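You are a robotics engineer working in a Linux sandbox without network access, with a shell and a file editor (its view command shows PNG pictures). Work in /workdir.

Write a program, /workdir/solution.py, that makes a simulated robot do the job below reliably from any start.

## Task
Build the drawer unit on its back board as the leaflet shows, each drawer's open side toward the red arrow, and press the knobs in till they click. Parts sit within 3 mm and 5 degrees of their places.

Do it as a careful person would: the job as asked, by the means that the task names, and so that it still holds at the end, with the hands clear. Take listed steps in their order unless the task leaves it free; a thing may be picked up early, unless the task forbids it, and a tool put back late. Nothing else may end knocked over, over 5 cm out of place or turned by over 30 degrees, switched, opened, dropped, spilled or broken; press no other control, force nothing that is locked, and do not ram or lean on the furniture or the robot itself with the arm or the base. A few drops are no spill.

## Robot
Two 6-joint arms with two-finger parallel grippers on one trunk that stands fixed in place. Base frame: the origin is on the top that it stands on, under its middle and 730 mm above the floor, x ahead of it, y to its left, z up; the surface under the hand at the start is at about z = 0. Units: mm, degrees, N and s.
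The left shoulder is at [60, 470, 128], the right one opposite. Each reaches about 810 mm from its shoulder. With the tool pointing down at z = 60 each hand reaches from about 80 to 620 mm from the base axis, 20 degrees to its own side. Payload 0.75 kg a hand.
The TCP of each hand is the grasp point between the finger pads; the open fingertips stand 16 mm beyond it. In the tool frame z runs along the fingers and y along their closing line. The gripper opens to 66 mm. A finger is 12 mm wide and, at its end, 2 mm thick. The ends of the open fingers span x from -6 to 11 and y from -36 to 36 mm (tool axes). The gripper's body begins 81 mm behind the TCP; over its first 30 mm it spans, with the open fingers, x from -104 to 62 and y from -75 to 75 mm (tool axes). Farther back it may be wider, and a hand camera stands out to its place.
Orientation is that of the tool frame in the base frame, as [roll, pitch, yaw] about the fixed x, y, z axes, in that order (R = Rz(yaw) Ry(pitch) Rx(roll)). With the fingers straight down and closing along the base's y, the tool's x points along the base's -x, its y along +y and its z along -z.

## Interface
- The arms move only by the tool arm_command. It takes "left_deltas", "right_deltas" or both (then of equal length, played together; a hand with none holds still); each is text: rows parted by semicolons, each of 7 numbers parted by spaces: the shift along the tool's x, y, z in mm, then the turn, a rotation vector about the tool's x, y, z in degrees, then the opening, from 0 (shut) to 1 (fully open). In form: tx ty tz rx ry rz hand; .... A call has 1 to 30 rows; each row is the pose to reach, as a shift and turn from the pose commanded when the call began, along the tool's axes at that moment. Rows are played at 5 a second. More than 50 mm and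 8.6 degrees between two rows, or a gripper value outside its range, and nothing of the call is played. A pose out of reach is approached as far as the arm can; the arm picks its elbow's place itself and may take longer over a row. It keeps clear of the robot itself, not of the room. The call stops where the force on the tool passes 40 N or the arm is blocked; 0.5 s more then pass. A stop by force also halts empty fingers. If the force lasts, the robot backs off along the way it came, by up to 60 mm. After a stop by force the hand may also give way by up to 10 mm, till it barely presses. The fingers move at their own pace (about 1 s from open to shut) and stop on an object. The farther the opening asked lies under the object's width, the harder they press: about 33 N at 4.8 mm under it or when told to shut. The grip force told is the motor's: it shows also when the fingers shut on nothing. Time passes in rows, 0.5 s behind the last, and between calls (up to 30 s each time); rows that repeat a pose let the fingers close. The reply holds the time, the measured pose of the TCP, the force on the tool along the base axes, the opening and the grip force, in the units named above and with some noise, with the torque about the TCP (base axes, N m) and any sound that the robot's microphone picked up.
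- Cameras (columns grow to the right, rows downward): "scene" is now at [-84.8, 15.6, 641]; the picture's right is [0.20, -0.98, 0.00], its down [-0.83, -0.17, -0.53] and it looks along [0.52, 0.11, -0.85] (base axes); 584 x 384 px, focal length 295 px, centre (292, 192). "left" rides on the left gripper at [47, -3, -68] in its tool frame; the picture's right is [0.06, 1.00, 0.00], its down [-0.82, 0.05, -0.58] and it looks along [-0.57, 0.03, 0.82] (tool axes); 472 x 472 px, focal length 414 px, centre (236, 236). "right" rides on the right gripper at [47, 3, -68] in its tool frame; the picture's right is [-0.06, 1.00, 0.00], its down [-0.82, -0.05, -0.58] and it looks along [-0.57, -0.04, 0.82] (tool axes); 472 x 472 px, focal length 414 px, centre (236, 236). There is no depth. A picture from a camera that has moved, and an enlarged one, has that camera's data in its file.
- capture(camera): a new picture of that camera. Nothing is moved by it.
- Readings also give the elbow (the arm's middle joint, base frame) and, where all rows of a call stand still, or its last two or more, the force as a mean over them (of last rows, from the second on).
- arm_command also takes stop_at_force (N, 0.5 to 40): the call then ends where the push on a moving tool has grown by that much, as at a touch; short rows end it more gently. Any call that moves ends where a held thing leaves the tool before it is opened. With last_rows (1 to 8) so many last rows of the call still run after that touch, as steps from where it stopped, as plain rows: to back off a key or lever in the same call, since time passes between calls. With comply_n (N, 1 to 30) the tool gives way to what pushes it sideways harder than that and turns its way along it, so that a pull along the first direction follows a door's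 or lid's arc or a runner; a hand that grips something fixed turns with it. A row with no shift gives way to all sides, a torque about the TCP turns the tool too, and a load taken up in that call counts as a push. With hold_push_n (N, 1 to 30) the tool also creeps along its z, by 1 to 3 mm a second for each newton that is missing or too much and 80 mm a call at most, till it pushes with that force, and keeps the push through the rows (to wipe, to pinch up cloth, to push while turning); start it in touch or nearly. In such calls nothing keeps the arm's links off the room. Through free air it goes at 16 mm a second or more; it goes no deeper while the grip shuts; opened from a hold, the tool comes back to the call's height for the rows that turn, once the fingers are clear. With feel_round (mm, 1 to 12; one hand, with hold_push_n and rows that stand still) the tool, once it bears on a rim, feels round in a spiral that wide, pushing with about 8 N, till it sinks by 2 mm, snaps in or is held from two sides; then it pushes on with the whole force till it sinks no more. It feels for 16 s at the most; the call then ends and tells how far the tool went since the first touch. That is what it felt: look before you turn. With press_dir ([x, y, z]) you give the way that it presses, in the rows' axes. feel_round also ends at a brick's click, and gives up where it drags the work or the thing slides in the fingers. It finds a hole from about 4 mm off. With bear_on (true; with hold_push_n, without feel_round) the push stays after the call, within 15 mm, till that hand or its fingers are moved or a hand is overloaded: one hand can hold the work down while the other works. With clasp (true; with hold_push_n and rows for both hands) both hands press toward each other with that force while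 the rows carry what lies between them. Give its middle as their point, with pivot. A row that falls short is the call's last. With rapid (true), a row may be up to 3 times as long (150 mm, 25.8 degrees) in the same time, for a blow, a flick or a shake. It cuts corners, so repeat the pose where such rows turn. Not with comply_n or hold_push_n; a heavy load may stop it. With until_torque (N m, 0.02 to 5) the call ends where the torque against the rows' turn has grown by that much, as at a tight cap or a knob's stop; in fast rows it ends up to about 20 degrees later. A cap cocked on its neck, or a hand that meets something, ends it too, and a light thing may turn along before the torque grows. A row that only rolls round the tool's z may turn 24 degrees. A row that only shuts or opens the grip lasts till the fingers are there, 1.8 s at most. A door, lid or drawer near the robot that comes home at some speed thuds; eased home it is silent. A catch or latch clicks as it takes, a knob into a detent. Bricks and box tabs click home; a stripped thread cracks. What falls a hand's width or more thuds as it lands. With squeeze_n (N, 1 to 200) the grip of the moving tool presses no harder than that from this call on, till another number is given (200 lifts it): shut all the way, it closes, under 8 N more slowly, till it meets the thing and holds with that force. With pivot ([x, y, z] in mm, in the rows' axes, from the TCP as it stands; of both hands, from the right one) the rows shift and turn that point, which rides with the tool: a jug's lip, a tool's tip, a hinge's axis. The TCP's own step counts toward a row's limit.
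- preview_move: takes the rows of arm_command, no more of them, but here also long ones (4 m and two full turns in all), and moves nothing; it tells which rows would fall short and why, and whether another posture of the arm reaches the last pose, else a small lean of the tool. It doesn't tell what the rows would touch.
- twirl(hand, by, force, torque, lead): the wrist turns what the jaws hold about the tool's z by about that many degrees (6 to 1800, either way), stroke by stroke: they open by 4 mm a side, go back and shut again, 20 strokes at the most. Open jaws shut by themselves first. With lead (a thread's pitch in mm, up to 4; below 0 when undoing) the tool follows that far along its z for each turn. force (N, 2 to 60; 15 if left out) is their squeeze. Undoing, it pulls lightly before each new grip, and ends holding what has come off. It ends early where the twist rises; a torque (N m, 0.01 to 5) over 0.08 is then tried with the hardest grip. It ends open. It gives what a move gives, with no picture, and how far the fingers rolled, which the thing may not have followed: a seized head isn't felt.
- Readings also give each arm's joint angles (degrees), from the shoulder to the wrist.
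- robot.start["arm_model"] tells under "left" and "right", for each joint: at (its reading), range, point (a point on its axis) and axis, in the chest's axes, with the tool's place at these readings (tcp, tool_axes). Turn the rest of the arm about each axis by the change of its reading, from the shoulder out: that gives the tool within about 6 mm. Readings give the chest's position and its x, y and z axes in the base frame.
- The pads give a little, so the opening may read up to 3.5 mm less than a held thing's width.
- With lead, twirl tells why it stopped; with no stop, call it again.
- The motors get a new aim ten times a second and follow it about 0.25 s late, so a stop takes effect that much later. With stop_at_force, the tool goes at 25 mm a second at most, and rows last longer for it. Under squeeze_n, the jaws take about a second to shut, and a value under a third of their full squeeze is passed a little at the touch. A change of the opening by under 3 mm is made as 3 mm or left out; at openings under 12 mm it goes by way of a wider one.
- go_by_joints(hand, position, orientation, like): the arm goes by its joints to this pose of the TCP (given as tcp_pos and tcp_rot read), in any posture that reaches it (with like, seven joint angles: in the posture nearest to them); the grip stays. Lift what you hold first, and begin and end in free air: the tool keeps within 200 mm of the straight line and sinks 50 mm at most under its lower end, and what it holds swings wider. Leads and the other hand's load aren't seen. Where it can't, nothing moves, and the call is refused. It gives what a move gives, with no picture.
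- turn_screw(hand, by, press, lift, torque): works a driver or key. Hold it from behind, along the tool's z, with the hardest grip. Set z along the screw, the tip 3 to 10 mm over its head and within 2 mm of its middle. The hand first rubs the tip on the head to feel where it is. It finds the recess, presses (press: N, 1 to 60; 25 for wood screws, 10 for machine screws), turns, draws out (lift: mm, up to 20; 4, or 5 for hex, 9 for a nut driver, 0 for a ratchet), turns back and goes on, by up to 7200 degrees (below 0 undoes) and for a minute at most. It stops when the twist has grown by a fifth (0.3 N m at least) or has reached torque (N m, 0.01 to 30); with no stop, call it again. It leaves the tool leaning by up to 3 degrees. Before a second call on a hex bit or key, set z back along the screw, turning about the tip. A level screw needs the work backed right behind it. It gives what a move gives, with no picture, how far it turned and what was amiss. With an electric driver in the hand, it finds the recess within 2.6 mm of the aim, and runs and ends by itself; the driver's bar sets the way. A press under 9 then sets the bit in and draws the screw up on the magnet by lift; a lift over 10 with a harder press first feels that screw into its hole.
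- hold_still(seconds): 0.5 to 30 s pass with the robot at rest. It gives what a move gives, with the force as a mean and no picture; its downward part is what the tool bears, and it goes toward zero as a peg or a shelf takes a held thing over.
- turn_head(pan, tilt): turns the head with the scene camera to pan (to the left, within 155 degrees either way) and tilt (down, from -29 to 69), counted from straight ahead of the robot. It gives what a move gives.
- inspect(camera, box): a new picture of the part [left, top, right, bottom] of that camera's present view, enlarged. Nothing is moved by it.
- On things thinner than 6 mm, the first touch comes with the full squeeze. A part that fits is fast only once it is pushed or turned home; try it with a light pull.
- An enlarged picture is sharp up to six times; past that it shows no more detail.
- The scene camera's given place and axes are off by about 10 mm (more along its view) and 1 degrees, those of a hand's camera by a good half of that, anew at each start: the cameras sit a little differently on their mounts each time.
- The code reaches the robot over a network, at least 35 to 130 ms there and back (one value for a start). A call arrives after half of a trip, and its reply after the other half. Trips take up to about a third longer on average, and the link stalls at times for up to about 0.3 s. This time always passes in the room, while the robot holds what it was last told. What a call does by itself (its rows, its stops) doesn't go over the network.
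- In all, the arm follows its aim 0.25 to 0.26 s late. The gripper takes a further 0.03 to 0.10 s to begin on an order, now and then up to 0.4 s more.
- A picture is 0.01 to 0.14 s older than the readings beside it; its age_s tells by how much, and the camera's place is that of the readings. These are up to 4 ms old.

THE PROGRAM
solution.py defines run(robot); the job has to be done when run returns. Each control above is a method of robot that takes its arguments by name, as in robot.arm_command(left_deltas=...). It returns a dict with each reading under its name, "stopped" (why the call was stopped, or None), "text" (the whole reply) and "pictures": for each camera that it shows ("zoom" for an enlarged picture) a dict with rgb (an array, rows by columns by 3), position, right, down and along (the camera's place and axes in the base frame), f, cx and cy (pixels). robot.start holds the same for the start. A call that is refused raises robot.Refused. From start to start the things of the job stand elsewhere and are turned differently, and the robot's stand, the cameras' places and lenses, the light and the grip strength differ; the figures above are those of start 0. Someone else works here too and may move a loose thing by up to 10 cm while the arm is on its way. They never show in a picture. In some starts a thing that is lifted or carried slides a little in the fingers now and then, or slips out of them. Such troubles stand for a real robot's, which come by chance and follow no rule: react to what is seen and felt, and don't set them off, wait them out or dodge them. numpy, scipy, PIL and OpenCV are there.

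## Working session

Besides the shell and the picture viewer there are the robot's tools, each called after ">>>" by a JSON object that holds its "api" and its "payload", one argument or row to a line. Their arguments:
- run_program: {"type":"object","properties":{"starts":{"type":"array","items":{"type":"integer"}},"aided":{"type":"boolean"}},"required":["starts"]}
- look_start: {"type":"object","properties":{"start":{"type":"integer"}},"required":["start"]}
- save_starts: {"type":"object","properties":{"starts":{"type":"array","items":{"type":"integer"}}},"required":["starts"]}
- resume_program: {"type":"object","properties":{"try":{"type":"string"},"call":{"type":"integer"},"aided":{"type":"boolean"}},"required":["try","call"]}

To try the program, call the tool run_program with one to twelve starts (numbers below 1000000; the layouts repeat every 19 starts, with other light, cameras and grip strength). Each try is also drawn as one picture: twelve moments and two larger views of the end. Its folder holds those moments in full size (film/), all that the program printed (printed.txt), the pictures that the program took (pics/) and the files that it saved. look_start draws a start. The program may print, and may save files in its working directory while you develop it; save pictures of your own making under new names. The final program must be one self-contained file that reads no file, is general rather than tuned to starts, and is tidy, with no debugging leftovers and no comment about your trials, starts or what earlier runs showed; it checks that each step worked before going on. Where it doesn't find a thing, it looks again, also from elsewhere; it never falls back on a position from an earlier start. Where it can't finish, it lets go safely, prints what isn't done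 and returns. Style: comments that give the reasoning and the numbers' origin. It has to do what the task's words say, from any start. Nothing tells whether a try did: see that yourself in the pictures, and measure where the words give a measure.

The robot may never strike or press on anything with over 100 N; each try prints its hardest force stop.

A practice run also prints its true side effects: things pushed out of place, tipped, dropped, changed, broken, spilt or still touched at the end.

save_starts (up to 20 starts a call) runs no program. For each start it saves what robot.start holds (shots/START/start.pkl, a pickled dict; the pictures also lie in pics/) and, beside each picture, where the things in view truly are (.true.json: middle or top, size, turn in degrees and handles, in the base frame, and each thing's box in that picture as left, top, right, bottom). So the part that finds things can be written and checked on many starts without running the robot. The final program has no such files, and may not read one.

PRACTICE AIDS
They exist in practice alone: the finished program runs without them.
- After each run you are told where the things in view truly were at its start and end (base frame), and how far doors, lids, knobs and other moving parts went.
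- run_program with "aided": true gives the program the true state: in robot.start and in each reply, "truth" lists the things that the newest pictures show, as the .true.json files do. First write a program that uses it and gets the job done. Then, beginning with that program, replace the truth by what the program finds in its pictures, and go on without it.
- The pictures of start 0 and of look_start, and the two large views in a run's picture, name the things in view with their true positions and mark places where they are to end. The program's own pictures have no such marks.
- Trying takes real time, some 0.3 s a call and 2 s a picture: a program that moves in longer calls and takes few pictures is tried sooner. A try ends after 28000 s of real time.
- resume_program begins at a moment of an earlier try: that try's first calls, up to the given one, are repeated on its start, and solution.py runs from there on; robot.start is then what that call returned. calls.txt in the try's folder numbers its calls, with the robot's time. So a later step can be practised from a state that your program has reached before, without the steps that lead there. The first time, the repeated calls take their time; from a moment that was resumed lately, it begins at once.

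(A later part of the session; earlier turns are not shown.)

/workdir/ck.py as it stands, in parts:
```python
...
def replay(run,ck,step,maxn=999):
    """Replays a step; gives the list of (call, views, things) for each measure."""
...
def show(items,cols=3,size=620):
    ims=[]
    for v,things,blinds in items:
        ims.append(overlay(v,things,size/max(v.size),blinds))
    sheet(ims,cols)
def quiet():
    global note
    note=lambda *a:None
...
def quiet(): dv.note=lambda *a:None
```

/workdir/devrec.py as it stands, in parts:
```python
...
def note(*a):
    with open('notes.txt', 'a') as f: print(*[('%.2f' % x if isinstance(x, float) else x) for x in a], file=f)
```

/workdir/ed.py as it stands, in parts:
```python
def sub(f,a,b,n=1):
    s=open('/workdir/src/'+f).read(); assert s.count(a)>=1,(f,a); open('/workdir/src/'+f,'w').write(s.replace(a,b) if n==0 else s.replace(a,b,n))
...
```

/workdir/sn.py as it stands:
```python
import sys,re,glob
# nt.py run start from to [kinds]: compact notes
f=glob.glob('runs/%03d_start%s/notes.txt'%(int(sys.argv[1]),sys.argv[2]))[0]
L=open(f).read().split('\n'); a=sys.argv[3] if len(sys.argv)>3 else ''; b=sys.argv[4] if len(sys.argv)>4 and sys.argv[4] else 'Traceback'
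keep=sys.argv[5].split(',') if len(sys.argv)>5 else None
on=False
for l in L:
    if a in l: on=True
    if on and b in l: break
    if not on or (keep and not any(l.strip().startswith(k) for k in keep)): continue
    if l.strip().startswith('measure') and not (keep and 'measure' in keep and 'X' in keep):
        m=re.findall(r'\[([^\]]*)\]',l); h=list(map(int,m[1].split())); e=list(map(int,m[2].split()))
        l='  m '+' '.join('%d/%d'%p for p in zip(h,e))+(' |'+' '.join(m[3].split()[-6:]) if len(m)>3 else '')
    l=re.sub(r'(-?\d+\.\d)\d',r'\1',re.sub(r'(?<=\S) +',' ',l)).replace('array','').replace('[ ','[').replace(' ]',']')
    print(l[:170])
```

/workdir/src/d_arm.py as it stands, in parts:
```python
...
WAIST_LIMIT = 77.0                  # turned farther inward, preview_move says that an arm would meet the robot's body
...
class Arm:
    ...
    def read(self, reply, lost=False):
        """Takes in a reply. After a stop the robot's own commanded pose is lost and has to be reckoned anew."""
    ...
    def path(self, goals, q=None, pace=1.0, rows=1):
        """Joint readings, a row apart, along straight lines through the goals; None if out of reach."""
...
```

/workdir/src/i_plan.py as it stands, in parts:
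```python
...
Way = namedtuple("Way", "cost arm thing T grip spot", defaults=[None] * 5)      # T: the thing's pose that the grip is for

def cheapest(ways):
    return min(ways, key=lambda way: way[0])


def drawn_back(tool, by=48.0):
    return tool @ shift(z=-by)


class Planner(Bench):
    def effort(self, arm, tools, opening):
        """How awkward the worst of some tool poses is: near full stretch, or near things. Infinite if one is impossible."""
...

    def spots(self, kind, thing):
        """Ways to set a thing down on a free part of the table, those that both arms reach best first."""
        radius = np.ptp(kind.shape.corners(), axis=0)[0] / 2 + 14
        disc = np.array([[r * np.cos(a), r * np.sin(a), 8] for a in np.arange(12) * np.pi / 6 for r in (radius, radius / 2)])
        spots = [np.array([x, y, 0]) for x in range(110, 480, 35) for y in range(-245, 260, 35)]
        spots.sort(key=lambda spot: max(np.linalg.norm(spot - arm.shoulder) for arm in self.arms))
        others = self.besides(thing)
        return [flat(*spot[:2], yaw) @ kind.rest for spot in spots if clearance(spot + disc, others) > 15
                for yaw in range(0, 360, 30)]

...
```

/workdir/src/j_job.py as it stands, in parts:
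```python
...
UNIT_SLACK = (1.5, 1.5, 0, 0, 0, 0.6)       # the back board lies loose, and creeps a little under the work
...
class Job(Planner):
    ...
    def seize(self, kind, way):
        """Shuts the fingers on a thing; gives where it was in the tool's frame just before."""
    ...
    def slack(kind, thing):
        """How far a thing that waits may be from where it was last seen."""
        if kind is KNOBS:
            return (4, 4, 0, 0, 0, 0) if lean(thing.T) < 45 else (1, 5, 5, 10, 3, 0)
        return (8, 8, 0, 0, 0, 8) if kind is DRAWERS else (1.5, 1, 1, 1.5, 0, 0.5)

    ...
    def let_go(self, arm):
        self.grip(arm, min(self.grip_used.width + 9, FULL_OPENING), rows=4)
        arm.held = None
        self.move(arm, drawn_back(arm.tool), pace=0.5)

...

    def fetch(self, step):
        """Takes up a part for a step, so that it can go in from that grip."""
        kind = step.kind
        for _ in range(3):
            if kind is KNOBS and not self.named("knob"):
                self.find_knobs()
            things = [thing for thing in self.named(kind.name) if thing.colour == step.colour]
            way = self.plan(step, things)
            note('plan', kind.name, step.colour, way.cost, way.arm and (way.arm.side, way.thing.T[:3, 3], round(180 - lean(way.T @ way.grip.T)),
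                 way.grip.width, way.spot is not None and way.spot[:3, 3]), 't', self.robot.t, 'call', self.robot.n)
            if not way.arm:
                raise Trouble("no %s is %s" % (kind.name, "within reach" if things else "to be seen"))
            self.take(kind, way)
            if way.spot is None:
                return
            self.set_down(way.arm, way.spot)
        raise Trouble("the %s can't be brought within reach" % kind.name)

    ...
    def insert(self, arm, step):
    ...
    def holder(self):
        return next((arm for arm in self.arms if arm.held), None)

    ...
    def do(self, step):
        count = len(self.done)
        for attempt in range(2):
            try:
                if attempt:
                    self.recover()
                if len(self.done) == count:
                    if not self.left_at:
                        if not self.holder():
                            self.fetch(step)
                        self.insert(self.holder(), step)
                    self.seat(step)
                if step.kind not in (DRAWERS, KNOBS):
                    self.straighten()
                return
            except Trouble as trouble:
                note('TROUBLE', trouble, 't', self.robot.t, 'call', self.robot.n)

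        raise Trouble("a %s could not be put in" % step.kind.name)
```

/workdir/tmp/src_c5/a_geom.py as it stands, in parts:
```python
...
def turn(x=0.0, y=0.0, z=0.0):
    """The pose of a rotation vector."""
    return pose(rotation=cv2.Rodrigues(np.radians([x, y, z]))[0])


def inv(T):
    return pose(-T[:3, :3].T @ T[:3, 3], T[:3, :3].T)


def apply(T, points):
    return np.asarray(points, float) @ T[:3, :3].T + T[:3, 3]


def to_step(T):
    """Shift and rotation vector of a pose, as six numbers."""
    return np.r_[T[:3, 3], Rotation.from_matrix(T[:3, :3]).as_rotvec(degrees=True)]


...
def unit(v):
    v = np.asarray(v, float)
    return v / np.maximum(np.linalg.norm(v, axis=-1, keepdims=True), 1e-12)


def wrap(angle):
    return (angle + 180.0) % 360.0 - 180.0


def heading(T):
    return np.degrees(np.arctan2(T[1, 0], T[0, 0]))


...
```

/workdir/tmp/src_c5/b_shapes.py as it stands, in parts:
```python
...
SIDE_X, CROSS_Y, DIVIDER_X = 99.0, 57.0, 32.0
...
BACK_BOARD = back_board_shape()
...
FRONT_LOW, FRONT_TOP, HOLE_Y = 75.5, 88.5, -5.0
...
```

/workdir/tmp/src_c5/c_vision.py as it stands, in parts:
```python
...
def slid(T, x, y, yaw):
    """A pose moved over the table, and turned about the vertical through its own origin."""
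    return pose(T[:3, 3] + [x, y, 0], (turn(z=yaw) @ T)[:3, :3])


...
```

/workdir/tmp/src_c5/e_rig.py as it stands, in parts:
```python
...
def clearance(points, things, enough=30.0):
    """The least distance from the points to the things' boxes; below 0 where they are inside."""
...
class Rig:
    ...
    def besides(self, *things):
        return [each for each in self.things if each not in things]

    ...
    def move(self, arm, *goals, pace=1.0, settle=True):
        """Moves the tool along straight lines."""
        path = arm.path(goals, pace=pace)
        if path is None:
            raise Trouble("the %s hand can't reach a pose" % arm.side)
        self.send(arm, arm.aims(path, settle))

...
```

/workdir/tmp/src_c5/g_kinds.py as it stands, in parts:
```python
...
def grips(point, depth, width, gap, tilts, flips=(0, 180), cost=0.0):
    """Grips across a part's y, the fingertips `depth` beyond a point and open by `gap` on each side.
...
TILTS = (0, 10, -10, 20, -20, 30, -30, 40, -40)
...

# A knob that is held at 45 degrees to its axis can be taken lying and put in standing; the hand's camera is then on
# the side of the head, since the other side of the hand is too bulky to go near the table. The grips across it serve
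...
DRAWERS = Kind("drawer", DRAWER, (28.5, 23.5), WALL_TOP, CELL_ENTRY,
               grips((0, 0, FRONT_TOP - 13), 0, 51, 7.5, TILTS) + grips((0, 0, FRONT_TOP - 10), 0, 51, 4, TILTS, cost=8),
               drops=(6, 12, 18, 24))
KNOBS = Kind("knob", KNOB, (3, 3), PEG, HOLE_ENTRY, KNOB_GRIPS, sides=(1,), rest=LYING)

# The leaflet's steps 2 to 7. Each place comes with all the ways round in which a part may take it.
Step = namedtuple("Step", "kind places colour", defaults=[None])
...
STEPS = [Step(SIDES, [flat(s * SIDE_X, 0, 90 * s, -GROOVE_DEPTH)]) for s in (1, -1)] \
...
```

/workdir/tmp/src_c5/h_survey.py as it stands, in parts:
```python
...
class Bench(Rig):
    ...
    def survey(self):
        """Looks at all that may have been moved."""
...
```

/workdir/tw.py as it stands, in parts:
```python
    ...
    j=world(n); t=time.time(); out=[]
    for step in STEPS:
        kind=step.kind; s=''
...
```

```bash
cd /workdir && python3 - <<'EOF'
from ed import *
sub('g_kinds.py','''# The leaflet's steps 2 to 7.''','''# The back board is drawn over the table by a strip between a groove and its edge, with one finger in the groove.
BACK_GRIPS = [grip._replace(T=turn(z=yaw) @ grip.T)
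              for yaw, inner, outer, aside in ((0, 63.25, 105, 60), (180, 63.25, 80, 60), (90, 105.25, 115, 30), (-90, 105.25, 115, 30))
              for x in (0, aside, -aside)
              for grip in grips((x, (inner + outer) / 2, -5), 0, outer - inner, 3.5, TILTS[:7], cost=0.1 * abs(x))]

# The leaflet's steps 2 to 7.''')
sub('g_kinds.py','''               grips((0, 0, FRONT_TOP - 13), 0, 51, 7.5, TILTS) + grips((0, 0, FRONT_TOP - 10), 0, 51, 4, TILTS, cost=8),
               drops=(6, 12, 18, 24))''','''               DRAWER_GRIPS, drops=(6, 12, 18, 24))''')
sub('g_kinds.py','''# A knob that is held at 45''','''# A drawer is held by its front: across its height with the jaws wide or, in a tight spot, narrow; else across its width.
DRAWER_TILTS = TILTS + (50, -50, 60, -60)
DRAWER_GRIPS = grips((0, 0, FRONT_TOP - 13), 0, 51, 7.5, DRAWER_TILTS) + grips((0, 0, FRONT_TOP - 10), 0, 51, 4, DRAWER_TILTS, cost=8) \\
    + [grip._replace(T=turn(z=90) @ grip.T) for grip in grips((0, 0, FRONT_TOP - 10), 0, 61, 2.5, DRAWER_TILTS, cost=16)]

# A knob that is held at 45''')
sub('i_plan.py','''    def spots(self, kind, thing):''','''    def strain(self, T):
        """By how many mm the left wrist, upright over the places of a unit at T, is beyond its easy range."""
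        arm = self.left
        wrists = apply(inv(arm.base) @ T, WORK_WRISTS) - arm.points[1]
        inward = np.radians(WAIST_LIMIT - 5 + arm.offsets[0])
        return max(0.0, -(wrists[:, :2] @ [np.sin(inward), np.cos(inward)]).min(), np.linalg.norm(wrists, axis=1).max() - 565)

    def better_place(self):
        """The way to draw the back board to where the left arm, which alone reaches the rack, can work all over it."""
        T, others, cloud = self.unit.T, self.besides(self.unit), BACK_BOARD.cloud()
        room = min(20, clearance(apply(T, cloud), others) - 1)
        # A move that the task would not even call out of place, under 5 cm and 30 degrees, is preferred.
        moves = sorted((self.strain(slid(T, x, y, yaw)) + 0.15 * np.hypot(x, y) + 0.3 * abs(yaw) + 30 * (np.hypot(x, y) > 45), x, y, yaw)
                       for x in range(-120, 121, 10) for y in range(-120, 121, 10) for yaw in range(-24, 25, 8))
        for cost, *move in moves:
            if cost > self.strain(T) - 12:
                return Way(np.inf)
            if all(clearance(apply(slid(T, *np.multiply(move, part)), cloud), others) > min(room, 20 * part) for part in (1, 0.75, 0.5, 0.25)):
                spot, best = slid(T, *move), Way(np.inf)
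                for arm, grip in ((arm, grip) for grip in BACK_GRIPS for arm in self.arms):
                    # The board follows best where it is drawn from in front, as a cart is.
                    cost = grip.cost - 10 * unit(spot[:2, 3] - T[:2, 3]) @ unit((T @ grip.T)[:2, 3] - T[:2, 3])
                    for self.unit.T in (T, spot) if cost < best.cost else ():
                        tool = self.unit.T @ grip.T
                        cost += self.effort(arm, [tool, drawn_back(tool)], grip.opening)
                    self.unit.T = T
                    best = cheapest([best, Way(cost, arm, self.unit, T, grip, spot)])
                if best.arm:
                    return best
        return Way(np.inf)

    def spots(self, kind, thing):''')
sub('i_plan.py','''def cheapest(ways):''','''# Where the wrist is, in the unit's frame, as the side boards, the cross boards and the short dividers enter.
WORK_WRISTS = np.array([[s * x, t * y, z] for x, y, z in ((SIDE_X, 0, 270), (0, CROSS_Y, 350), (DIVIDER_X, 26, 350))
                        for s in (1, -1) for t in (1, -1)])


def cheapest(ways):''')
sub('j_job.py','''    def fetch(self, step):''','''    def draw_near(self):
        """Draws the back board to a better place, if the arm has trouble reaching it."""
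        for _ in range(3):
            way = self.better_place()
            note('draw', self.strain(self.unit.T), way.cost, way.arm and (way.arm.side, to_step(inv(way.T) @ way.spot), way.grip.width, way.grip.T[:3, 3]))
            if not way.arm:
                return
            self.seize(None, way)
            self.move(way.arm, way.spot @ inv(self.unit.T) @ way.arm.tool, pace=0.15)
            self.unit.T = way.spot
            self.let_go(way.arm)
            self.survey()

    def fetch(self, step):''')
sub('j_job.py','''        return (8, 8, 0, 0, 0, 8) if kind is DRAWERS else''','''        return UNIT_SLACK if thing.name == "unit" else (8, 8, 0, 0, 0, 8) if kind is DRAWERS else''')
sub('j_job.py','''                        if not self.holder():
                            self.fetch(step)''','''                        if not self.holder():
                            if not self.done:
                                self.draw_near()
                            self.fetch(step)''')
s=open('tw.py').read()
s=s.replace("out=[]\n","out=[]\n    w=j.better_place(); out.append('strain %.0f'%j.strain(j.unit.T))\n    if w.arm: out.append('MOVE %s %s %d w%d ->%.0f'%(w.arm.side[0],(w.spot-w.T)[:2,3].round(),wrap(heading(w.spot)-heading(w.T)),w.grip.width,j.strain(w.spot))); j.unit.T=w.spot\n").replace("for step in STEPS:","for step in STEPS[:int(sys.argv[2])]:")
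open('tw.py','w').write(s)
EOF
(python3 tw.py "range(0,19,2)" 13 > tmp/t0.txt 2>&1 &  python3 tw.py "range(1,19,2)" 13 > tmp/t1.txt 2>&1; wait); cat tmp/t0.txt tmp/t1.txt | sort -n | cut -c1-330
```

```text
0 strain 17 MOVE l [20.  0.] 0 w9 ->0 l4/0 l0/0 l4/0 l0/0 l0/0 l0/0 l0/0 l12/10 l14/10 l23/30 l33/10 l40/20 l39/40 6.6s
1 strain 34 MOVE l [30. 20.] 0 w9 ->0 l4/0 l0/0 l4/0 l0/0 l0/0 l0/0 l0/0 l18/10 l11/10 r53/20>l10/10 l29/40 l84/60>l20/0 l44/50 35.4s
2 strain 0 l5/0 l0/0 l4/0 l0/0 l0/0 l0/0 l0/0 l27/30 l19/20 r12/20 r33/50 r25/30 r21/20 10.2s
3 strain 0 l8/0 l0/0 l4/0 l0/0 l0/0 l0/0 l0/0 l27/30 l21/20 r24/50 l34/20 r33/50 r26/30 11.7s
4 strain 0 l4/0 l0/0 l4/0 l0/0 l0/0 l0/0 l0/0 r49/50 l43/40 l20/20 l58/30 r60/0>l25/30 l52/50 37.8s
5 strain 68 MOVE l [30. 30.] -24 w41 ->9 l4/0 l0/0 l4/0 l0/0 l0/0 l0/0 l0/0 l10/10 l16/10 l37/30 r57/0>l20/0 l50/30 r66/20>l17/10 23.9s
6 strain 0 l4/0 l0/0 l4/0 l0/0 l0/0 l0/0 l0/0 l13/10 r49/10>l10/0 r61/40>l10/0 r38/30 r88/20>l19/0 l49/30 25.0s
7 strain 0 l4/0 l0/0 l4/0 l0/0 l0/0 l0/0 l0/0 l17/10 l4/10 r19/30 l32/30 l28/20 r42/20 6.5s
8 strain 21 MOVE l [20. 10.] 0 w9 ->0 l4/0 l0/0 l4/0 l0/0 l0/0 l0/0 l0/0 l12/0 l29/20 l28/30 r38/30 r55/40 l49/10 10.8s
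9 strain 1 l4/0 l0/0 l4/0 l0/0 l0/0 l0/0 l0/0 l29/20 l12/10 r48/0>l13/10 l31/30 l52/50 l36/40 10.8s
10 strain 55 MOVE l [40.  0.] -16 w9 ->0 l10/10 l4/0 l4/0 l0/0 l0/0 l0/0 l0/0 l49/20 l24/30 r53/30 r62/0>l27/20 r62/0>l27/20 r66/10>l27/20 42.5s
11 strain 0 l4/0 l0/0 l4/0 l0/0 l0/0 l0/0 l0/0 l14/10 l15/10 r16/30 l30/30 r90/10>l25/30 r25/30 23.3s
12 strain 0 l4/0 l0/0 l4/0 l0/0 l0/0 l0/0 l0/0 l4/10 l16/30 l23/30 l26/0 l38/10 l55/40 11.5s
13 strain 7 l4/0 l0/0 l4/0 l0/0 l0/0 l0/0 l0/0 l17/10 l12/10 l29/40 r42/30 r56/40 l35/30 6.4s
14 strain 107 MOVE l [100.  60.] 0 w9 ->0 l4/0 l0/0 l4/0 l0/0 l0/0 l0/0 l0/0 r42/40 l20/20 l21/40 r38/30 r60/0>l25/10 l37/40 20.7s
15 strain 45 MOVE l [-10.  40.] -8 w9 ->0 l26/0 l4/0 l6/0 l0/0 l0/0 l0/0 l0/0 r20/40 r15/20 r4/10 r29/40 r22/20 r24/10 9.6s
16 strain 39 MOVE l [-40.  10.] -8 w16 ->11 l29/10 l4/0 l7/0 l0/0 l0/0 l0/0 l0/0 r20/40 r15/20 r4/10 r29/40 r21/20 l41/40 11.0s
17 strain 0 l4/0 l0/0 l4/0 l0/0 l0/0 l0/0 l0/0 l16/30 l27/40 r24/50 l34/20 r37/50 r29/40 10.6s
18 strain 70 MOVE l [40. 20.] -24 w9 ->13 l4/0 l0/0 l4/0 l0/0 l0/0 l0/0 l0/0 l11/10 l8/0 l21/40 l27/20 l52/50 l40/50 6.3s
```

```bash
cd /workdir && python3 sn.py 17 2 'checkpoint s4' '' plan,insert,played,off,FAULT,TROUBLE,seat | head -75; echo; python3 sn.py 17 12 'checkpoint s4' 'checkpoint s7' plan,insert,played,off,FAULT,TROUBLE,seat
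```

```text
plan short divider None 0.0 ('left', ([197.7, 334.3, 8.]), 0, 6, False) t 281.0 call 174
insert short divider [(0, 0), (0, 0), (0, 0), (0, 0)] t 293.6
  played [-1.6 1.6 74.6 -14.3 5.2 0.7] [7.7 -15.1 4.]
  off [-2.9 1.0 74.5 -14.9 5.3 0.9]
  played [-0.2 0.7 68.8 -0.0 0.1 0.3] [0.5 0.1 -1.7]
  off [-3.1 0.6 69.1 0.0 1.4 0.3]
  FAULT 1 0.9
insert short divider [(0, 0), (0, 0), (0, 0), (0, 0)] t 314.9
  played [-1.1 2.0 73.4 -14.3 5.3 0.5] [8.5 -16.9 2.9]
  off [-3.6 1.3 74.9 -15.1 6.7 0.8]
  played [0.2 -0.0 68.3 -0.1 0.1 0.0] [1.7 -4.3 1.8]
  off [-4.6 0.7 69.2 0.6 5.0 -0.1]
  FAULT 1 0.8
insert short divider [(0, 0), (0, 0), (0, 0), (0, 0)] t 331.6
  played [3.3 2.4 74.9 -14.6 -5.1 -0.4] [6.9 -17.1 2.7]
  off [2.8 0.7 75.1 -15.7 -5.2 0.2]
  played [-0.3 -1.9 72.2 -0.7 -0.3 0.0] [3.1 -11.9 10.4]
  off [3.0 -0.1 69.9 0.5 -4.7 -0.5]
  FAULT 1 0.8
insert short divider [(0, 0), (0, 0), (0, 0), (0, 0)] t 346.5
  played [2.4 1.0 74.8 -14.5 -5.0 -0.4] [7.1 -15.1 2.7]
  off [-0.2 0.5 75.0 -15.0 -2.9 0.0]
  played [-0.2 0.3 67.9 0.0 -0.1 0.4] [1.8 -4.6 0.4]
  off [0.1 0.7 65.9 0.0 -0.4 -0.1]
  played [4.8 -1.6 34.1 -0.6 -0.5 0.2] [5.3 -9.8 18.3]
  off [1.7 0.7 34.5 0.8 1.2 -0.2]
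  played [4.2 -0.7 33.7 -0.7 -0.7 -0.0] [5.7 -8.1 9.1]
  off [2.6 -0.2 33.8 -0.7 0.2 -0.3]
  played [3.7 -0.1 33.8 -0.5 -0.5 0.0] [6. -12.4 8.8]
  off [3.0 -0.1 34.0 -0.7 0.4 -0.0]
  played [4.1 -0.1 33.9 -0.5 -0.6 0.1] [7. -12.3 6.9]
  off [3.4 -0.1 33.7 -0.6 -0.4 0.1]
insert short divider [(1, 0), (1, 0), (2, 0), (2, 0)] t 383.4
  played [-1.6 2.5 74.6 -14.2 5.3 0.4] [5.2 -12.6 2.4]
  off [-3.3 2. 73.2 -14.3 6.1 0.6]
  played [3.5 -0.5 71.8 -0.4 -0.0 -0.0] [5.8 -13.6 9.2]
  off [3.7 -0.4 61.7 0.4 0.4 0.1]
  FAULT 1 -2.7
insert short divider [(6, 8), (6, 8), (11, 16), (11, 16)] t 398.2
TROUBLE the unit or the held part isn't where it should be t 400.7 call 250
insert short divider [(0, 0), (0, 0), (0, 0), (0, 0)] t 409.2
  played [-1.5 6.7 77.1 -13.8 5.6 0.8] [7.5 -12.8 2.6]
  off [-2.5 6.5 77. -13.6 5.4 0.6]
  FAULT 0 1.3
insert short divider [(0, 0), (0, 0), (0, 0), (0, 0)] t 431.6
  played [-0.9 7.1 77.3 -13.7 5.7 0.5] [6.6 -14.6 2.2]
  off [-2.6 7.0 77.6 -13.7 5.7 0.6]
  FAULT 0 1.3
insert short divider [(0, 0), (0, 0), (0, 0), (0, 0)] t 443.0
  played [1.6 7.3 78.3 -13.9 -5.0 -0.8] [4.6 -14.4 3.4]
  off [1.1 6.9 77.7 -14.0 -4.9 -0.8]
  FAULT 0 1.3
insert short divider [(0, 0), (0, 0), (0, 0), (0, 0)] t 455.0
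  played [0.0 6.5 78.3 -13.8 -5.1 -0.9] [4.7 -14. 3.3]
  off [-0.5 6.5 77.8 -13.8 -4.8 -1.0]
  FAULT 0 1.3
insert short divider [(0, 0), (0, 0), (0, 0), (0, 0)] t 466.7
  played [-1.6 6.1 78.8 -13.9 5.6 0.5] [6.1 -11.3 0.8]
  off [-3.0 6.1 78.4 -13.7 5.5 0.4]
  FAULT 0 1.3
insert short divider [(0, 0), (0, 0), (0, 0), (0, 0)] t 478.9
  played [0.8 6.0 78.2 -13.9 5.5 0.7] [6.2 -12. 1.1]
  off [-0.3 6.0 77.8 -13.8 5.3 0.6]
  FAULT 0 1.3
TROUBLE the short divider doesn't go in t 491.1 call 308

plan short divider None 0.0 ('left', ([225.8, 475.7, 8.]), 0, 6, False) t 267.4 call 174
insert short divider [(0, 0), (0, 0), (0, 0), (0, 0)] t 279.8
  played [-2.2 1.6 76.5 -14.7 5.1 0.6] [-8.2 9.2 -2.8]
  off [-2.8 0.2 76.1 -14.8 5.1 0.5]
  played [0.7 0.6 65.4 -0.0 -0.0 0.0] [3.6 -4.7 4.7]
  off [-0.2 -0.7 65.5 0.1 0.6 -0.0]
  played [4.4 2.2 33.7 0.6 -0.9 0.2] [-0.3 -3.1 27.4]
  off [3.0 0.2 33.3 -0.7 -1.4 0.0]
  played [0.9 0.3 26.9 -0.1 -0.0 -0.1] [1.4 -3.7 6.6]
  off [0.2 0.2 28.4 0.0 1.2 -0.0]
  played [1.0 1.6 -0.8 0.4 -0.4 0.0] [2.6 -3.4 11.3]
  off [0.5 -0.2 0.2 0.0 -0.1 0.2]
  seat True [0.0 0.0 -2.1 -0.1 0.4 0.0] False
plan short divider None 0.0 ('left', ([266.8, 475.4, 8.]), 0, 6, False) t 317.4 call 208
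insert short divider [(0, 0), (0, 0), (0, 0), (0, 0)] t 331.4
  played [-2.7 2.0 76.8 -15.0 5.0 0.6] [-10.2 11.1 -4.7]
  off [-3.2 0.3 77.1 -15.0 5.2 0.6]
  played [0.1 0.8 66.6 0.0 0.0 -0.0] [4.9 -8.4 4.4]
  off [-6.6 -0.1 70.0 0.2 6.2 -0.1]
  FAULT 1 0.8
insert short divider [(0, 0), (0, 0), (0, 0), (0, 0)] t 352.0
  played [-2.6 0.7 77.1 -14.9 5.1 0.8] [-10.1 9.9 -4.1]
  off [-3.4 -1.1 77.5 -15.2 5.0 0.9]
  played [1.0 1.1 63.0 -0.0 0.0 -0.2] [8.7 -10. 2.6]
  off [-0.7 -0.6 64.2 -0.1 0.9 -0.0]
  played [3.4 2.7 34.6 0.8 -0.8 0.2] [3.3 -4.5 23.5]
  off [1.3 1.0 34.6 0.4 0.3 0.4]
  played [1.9 2.6 33.9 0.5 -0.2 0.0] [1.5 -1.5 18.6]
  off [-1.0 0.5 36.3 0.2 2.7 -0.0]
  played [0.7 0.3 26.6 -0.1 -0.1 -0.3] [0.2 -1. 5.5]
  off [0.0 0.3 27.2 0.4 0.4 -0.3]
  played [-0.3 1.1 -0.4 0.3 -0.2 0.1] [3.2 -4.4 6.]
  off [-1.2 -0. -0.3 0.2 0.5 0.1]
  seat True [-0.2 -0.0 -1.5 0.2 -0.6 0.1] False
plan drawer dark 4.0 ('left', ([288.7 , 29.4, 0.]), 10, 51, False) t 390.2 call 255
insert drawer [(0, 6), (0, 6), (0, 6), (1, 6)] t 411.0
  played [0.2 -0.8 66.0 -0.0 0.0 -0.0] [8.1 -8.7 3.6]
  off [-0.9 -1.1 66.0 0.1 0.6 -0.0]
  played [0.0 1.3 5.1 -0.1 0.1 -0.2] [1.7 -2.1 5.2]
  off [0.4 0.7 4.9 0.0 -0.1 -0.5]
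  seat True [0.5 0.5 -0.7 0.2 -0.2 -0.6] False
```

```bash
cd /workdir && mkdir -p tmp/cur && cp -r src/* tmp/cur/ && cat > tmp/r1.py <<'EOF'
import glob,sys
sys.path.insert(0,'/workdir')
import dv
for f in sorted(glob.glob('/workdir/tmp/src_c5/[a-y]_*.py')): exec(compile(open(f).read(),f,'exec'),dv.__dict__)
from ck import *
quiet()
job,out=replay('runs/017_start2','s4',5,32)
print([ (k,o[0]) for k,o in enumerate(out)])
import pickle
items=[]
for k in (5,8,len(out)-1):
    n,views,things,bl=out[k]; print(k,n,to_step(inv(things[0].T@STEPS[5].places[0])@things[-1].T))
    items+=[(v,things,bl) for v in views]
show([items[i] for i in (0,2,4,1,3,5)],3,600)
EOF
python3 tmp/r1.py
```

```text
KeyboardInterrupt()
[(0, 176), (1, 182), (2, 185), (3, 188), (4, 191), (5, 194), (6, 198), (7, 201), (8, 204), (9, 208), (10, 211), (11, 214), (12, 218), (13, 221), (14, 224), (15, 227), (16, 230), (17, 233), (18, 236), (19, 240), (20, 243), (21, 246), (22, 250), (23, 266), (24, 269), (25, 272), (26, 276), (27, 279), (28, 283), (29, 286), (30, 290), (31, 293)]
5 194 [-3.19  0.64 69.11  0.07  1.45  0.32]
8 204 [-4.67  0.75 69.28  0.68  5.02 -0.12]
31 293 [ -0.59   6.51  77.83 -13.85  -4.84  -1.04]
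```

View /workdir/tmp/a.png

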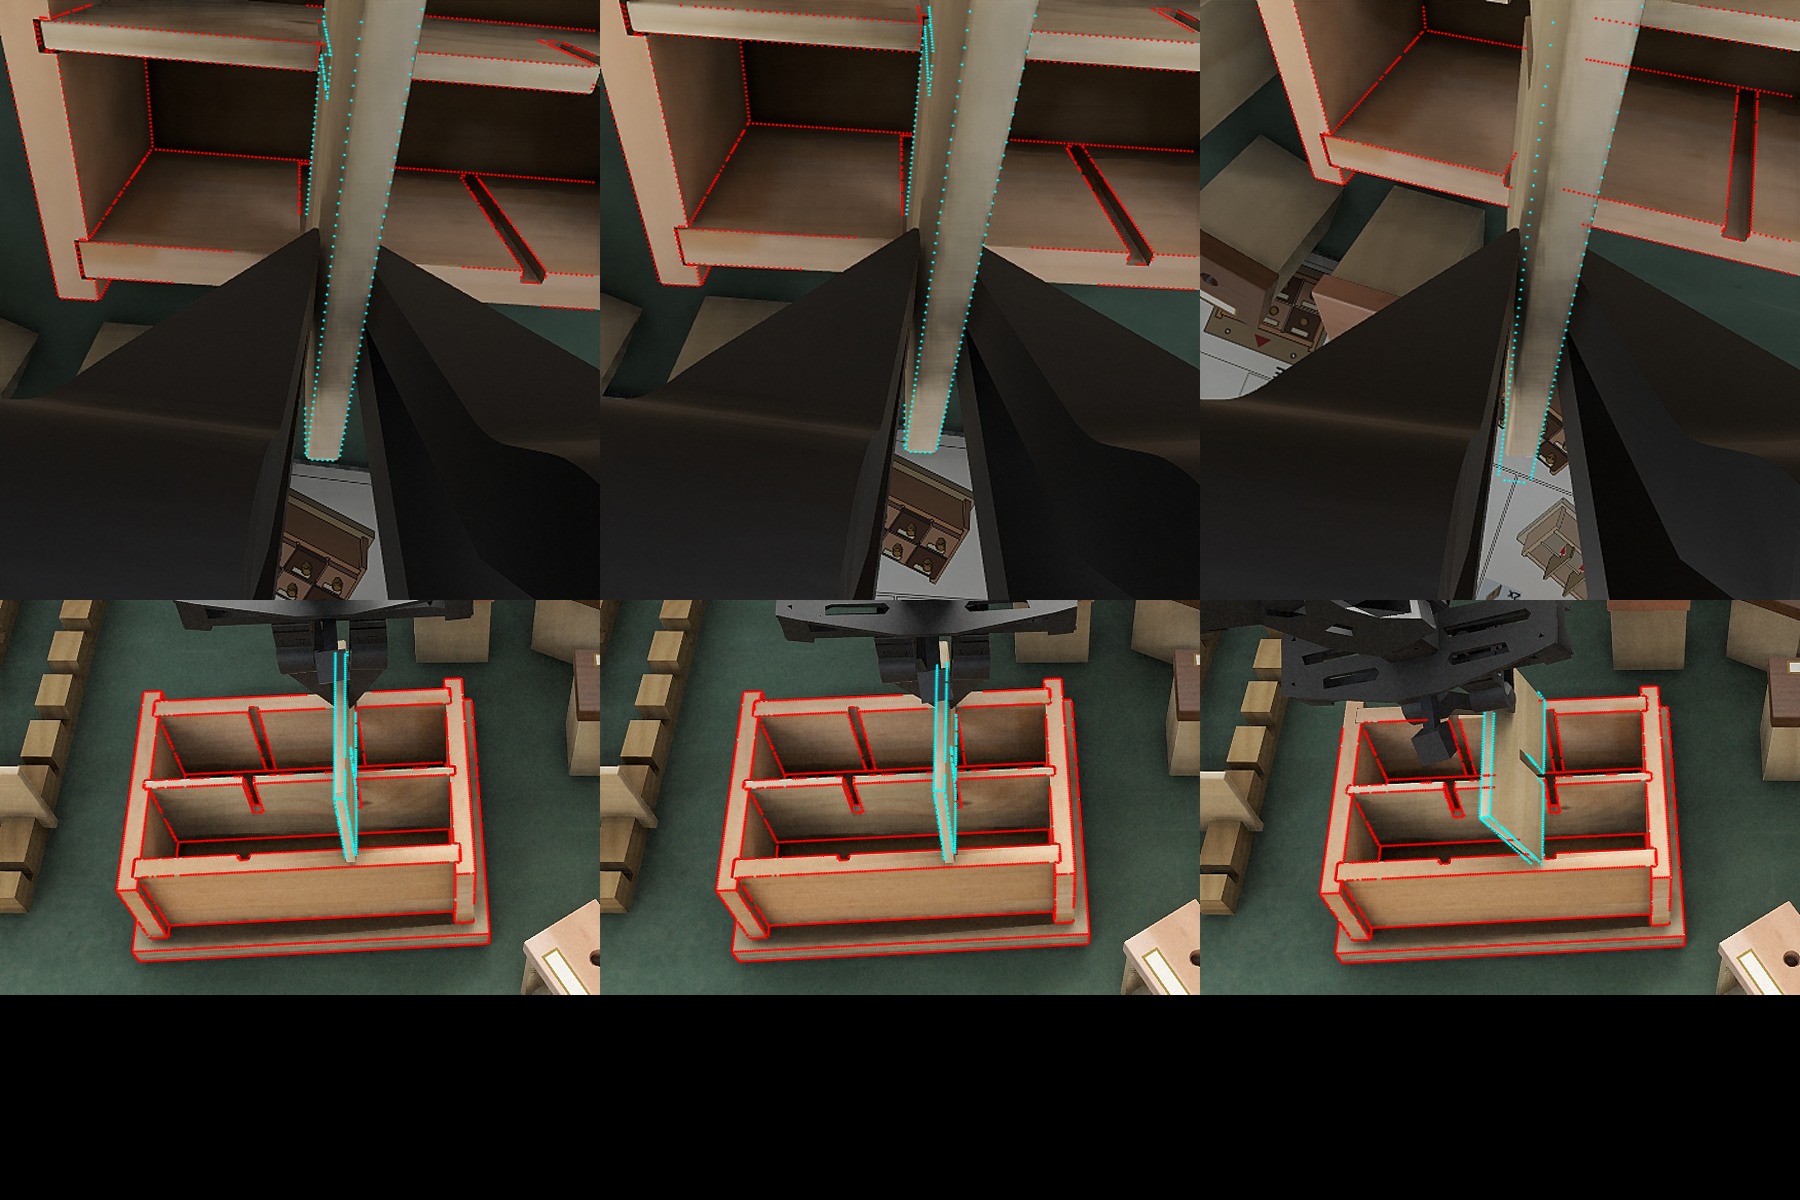

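```bash
cd /workdir && for s in 0 2 12; do python3 sn.py 17 $s '' '' seat | tr '\n' ';' | sed 's/seat True//g; s/False//g'; echo; done; python3 sn.py 17 0 'checkpoint s4' '' plan,insert,played,off,FAULT,TROUBLE,seat | cut -c1-110; python3 sn.py 17 2 'checkpoint s1' 'checkpoint s4' plan,played,off,FAULT,TROUBLE | cut -c1-70
```

```text
   [0.0 0.1 0.2 0.1 0.1 -0.1] ;   [-0.5 -0.1 0.0 0.2 0.0 -0.0] ;   [0.9 0.7 0.2 0.5 -0.0 -0.0] ;   [-0.8 0.1 0.2 0.0 0.1 -0.0] ;   [-0.4 0.5 0.0 0.2 0.2 -0.1] ;   [0.2 0.3 -0.6 -0.2 0.3 0.1] ;   [0.2 0.0 -1.1 -0.3 0.2 0.0] ;
   [-0.0 0.0 0.5 0.1 0.0 -0.1] ;   [-0.1 0.2 0.5 -0.1 0.1 -0.1] ;   [0.0 0.6 -0.0 0.2 0.1 -0.0] ;   [0.7 -0.1 0.0 -0.2 -0.3 -0.0] ;   [0.3 0.0 0.0 0.1 -0.1 0.0] ;
   [-0.2 -0.2 -0.5 0.0 0.1 -0.0] ;   [-0.0 -0.2 0.1 -0. -0.0 -0.0] ;   [-0.3 0.0 -0.0 0.1 0.0 0.1] ;   [-0.3 0.4 0.0 0.3 -0.2 0.0] ;   [0.3 -0.9 0.1 -0.5 0.3 0.0] ;   [0.0 0.0 -2.1 -0.1 0.4 0.0] ;   [-0.2 -0.0 -1.5 0.2 -0.6 0.1] ;   [0.5 0.5 -0.7 0.2 -0.2 -0.6] ;
plan short divider None 0.0 ('left', ([197.0, 368.2, 8.]), 0, 6, False) t 279.0 call 186
insert short divider [(0, 0), (0, 0), (0, 0), (0, 0)] t 292.9
  played [0.3 -0.1 75.4 -14.7 4.6 0.8] [9.8 -11. 1.6]
  off [1.0 -0.4 74.4 -15.7 4.8 0.4]
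  played [1.2 -0.4 64.5 -0.0 -0.2 0.1] [2.6 -3.9 4.6]
  off [1.0 0.3 64.8 -0.0 -0.1 0.3]
  played [-0.3 -1.0 26.8 0.0 0.0 -0.1] [3. -1.9 4.6]
  off [1.4 0.2 27.1 0.2 -0.5 0.0]
  played [-0.0 -1.2 -0.6 -0.0 0.1 -0.0] [2.4 -5. 11.5]
  off [0.9 0.3 -0.6 -0.2 0.6 0.0]
  seat True [0.2 0.3 -0.6 -0.2 0.3 0.1] False
plan short divider None 0.0 ('left', ([238.0, 368.0, 8.]), 0, 6, False) t 328.2 call 218
insert short divider [(0, 0), (0, 0), (0, 0), (0, 0)] t 346.6
  played [-2.1 0.0 76.5 -14.9 4.8 0.5] [7.6 -13. -1.]
TROUBLE the unit or the held part isn't where it should be t 363.1 call 237
insert short divider [(0, 0), (0, 0), (0, 0), (0, 0)] t 370.4
  played [-0.3 0.1 76.0 -14.8 4.7 0.6] [8.3 -9.7 1.9]
  off [0.7 0.3 75.0 -15.9 4.7 0.4]
  played [0.5 -0.7 64.7 0.2 -0.1 0.] [1.4 -1.3 4.5]
  off [1.3 0.3 64.8 -0.0 0.2 0.1]
  played [-0.1 -1.0 26.9 -0.2 0.0 -0.3] [3.9 -2.2 6.2]
  off [1.2 0.5 26.7 0.0 -0.1 -0.1]
  played [-1.0 -0.7 0.1 -0.0 0.2 -0.0] [3.5 -2.6 17.2]
  off [1.0 0.0 -1.1 -0.3 0.1 0.1]
  seat True [0.2 0.0 -1.1 -0.3 0.2 0.0] False
plan drawer dark 12.5 ('left', ([261.3, -41.1, 0.]), 10, 51, False) t 400.3 call 267
insert drawer [(0, 6), (0, 6), (0, 6), (0, 6)] t 412.9
  played [1.9 -0.4 67.3 -0.0 -0.3 0.0] [2.6 -1.8 14.1]
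  off [-18.0 -0.3 69.2 -0.1 12.5 -0.2]
  FAULT 0 0.8
insert drawer [(4, 12), (4, 12), (4, 12), (4, 12)] t 434.3
TROUBLE the left arm stopped: a row was out of reach t 440.6 call 290
insert drawer [(4, 12), (4, 12), (4, 12), (4, 12)] t 451.5
TROUBLE the left arm stopped: a row was out of reach t 468.6 call 305
plan cross board None 4.0 ('left', ([320.7, 333.4, 8.]), 0, 12, False)
  played [-0.4 1.4 82.9 -11.6 2.6 0.5] [7.9 -12.9 1.2]
  off [0.7 0.0 82.9 -12.6 0.7 0.2]
  played [0.7 0.6 72.0 0.4 -0.4 -0.0] [0.8 -1.9 4.5]
  off [0.3 0.1 71.3 0.4 -0.5 0.1]
  played [-0.0 0.0 39.0 0.0 -0.1 -0.1] [1.4 -2.5 5.2]
  off [-0.5 -0. 38.2 -0.0 -0.0 -0.0]
  played [1.0 0.3 0.5 0.1 -0.0 -0.0] [3.2 -4.6 16.7]
  off [0.0 0.4 0.0 0.3 0.1 -0.1]
plan cross board None 0.0 ('left', ([361.7, 333.2 , 8.]), 0, 12, False
  played [-2.3 0.9 84.3 -11.9 3.2 0.0] [-7.7 11.5 -4.]
  off [-0.7 0.6 83.6 -12.1 2.1 -0.1]
  played [-0.9 -0.1 69.6 -0.2 0.6 0.0] [5.5 -16. 1.6]
  off [-0.1 -0.1 69.5 -0.3 0.2 0.1]
  played [-0.4 -0.0 38.6 -0. 0.1 0.0] [0.5 -1.7 4.6]
  off [0.0 -1.0 38.7 -0.6 -0.1 -0.1]
  played [-0.4 -0.6 0.3 0.1 0.0 -0.1] [1.6 -5.7 17.]
  off [0.3 -0.5 0.2 0.0 0.1 0.2]
plan long divider None 0.0 ('left', ([279.7, 333.7, 8.]), 0, 6, False)
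  played [-2.3 0.1 76.3 -15.1 3.4 0.7] [-10.6 14.4 -5.8]
  off [-1. -0.5 75.9 -15.5 2.3 0.5]
  played [0.0 -0.3 62.0 -0.1 0.2 0.1] [7.9 -15.6 1.2]
  off [1.2 0.0 61.6 0.0 -0.5 0.2]
  played [-0.2 -0.0 38.9 0.2 0.2 -0.2] [1.2 -2.4 5.8]
  off [0.3 -0.1 38.5 0.2 0.1 -0.1]
  played [-0.1 -0.2 0.2 -0.2 -0.0 0.2] [0.6 -3.8 16.1]
  off [0.5 -0.0 0.5 -0.0 -0.2 0.0]
```

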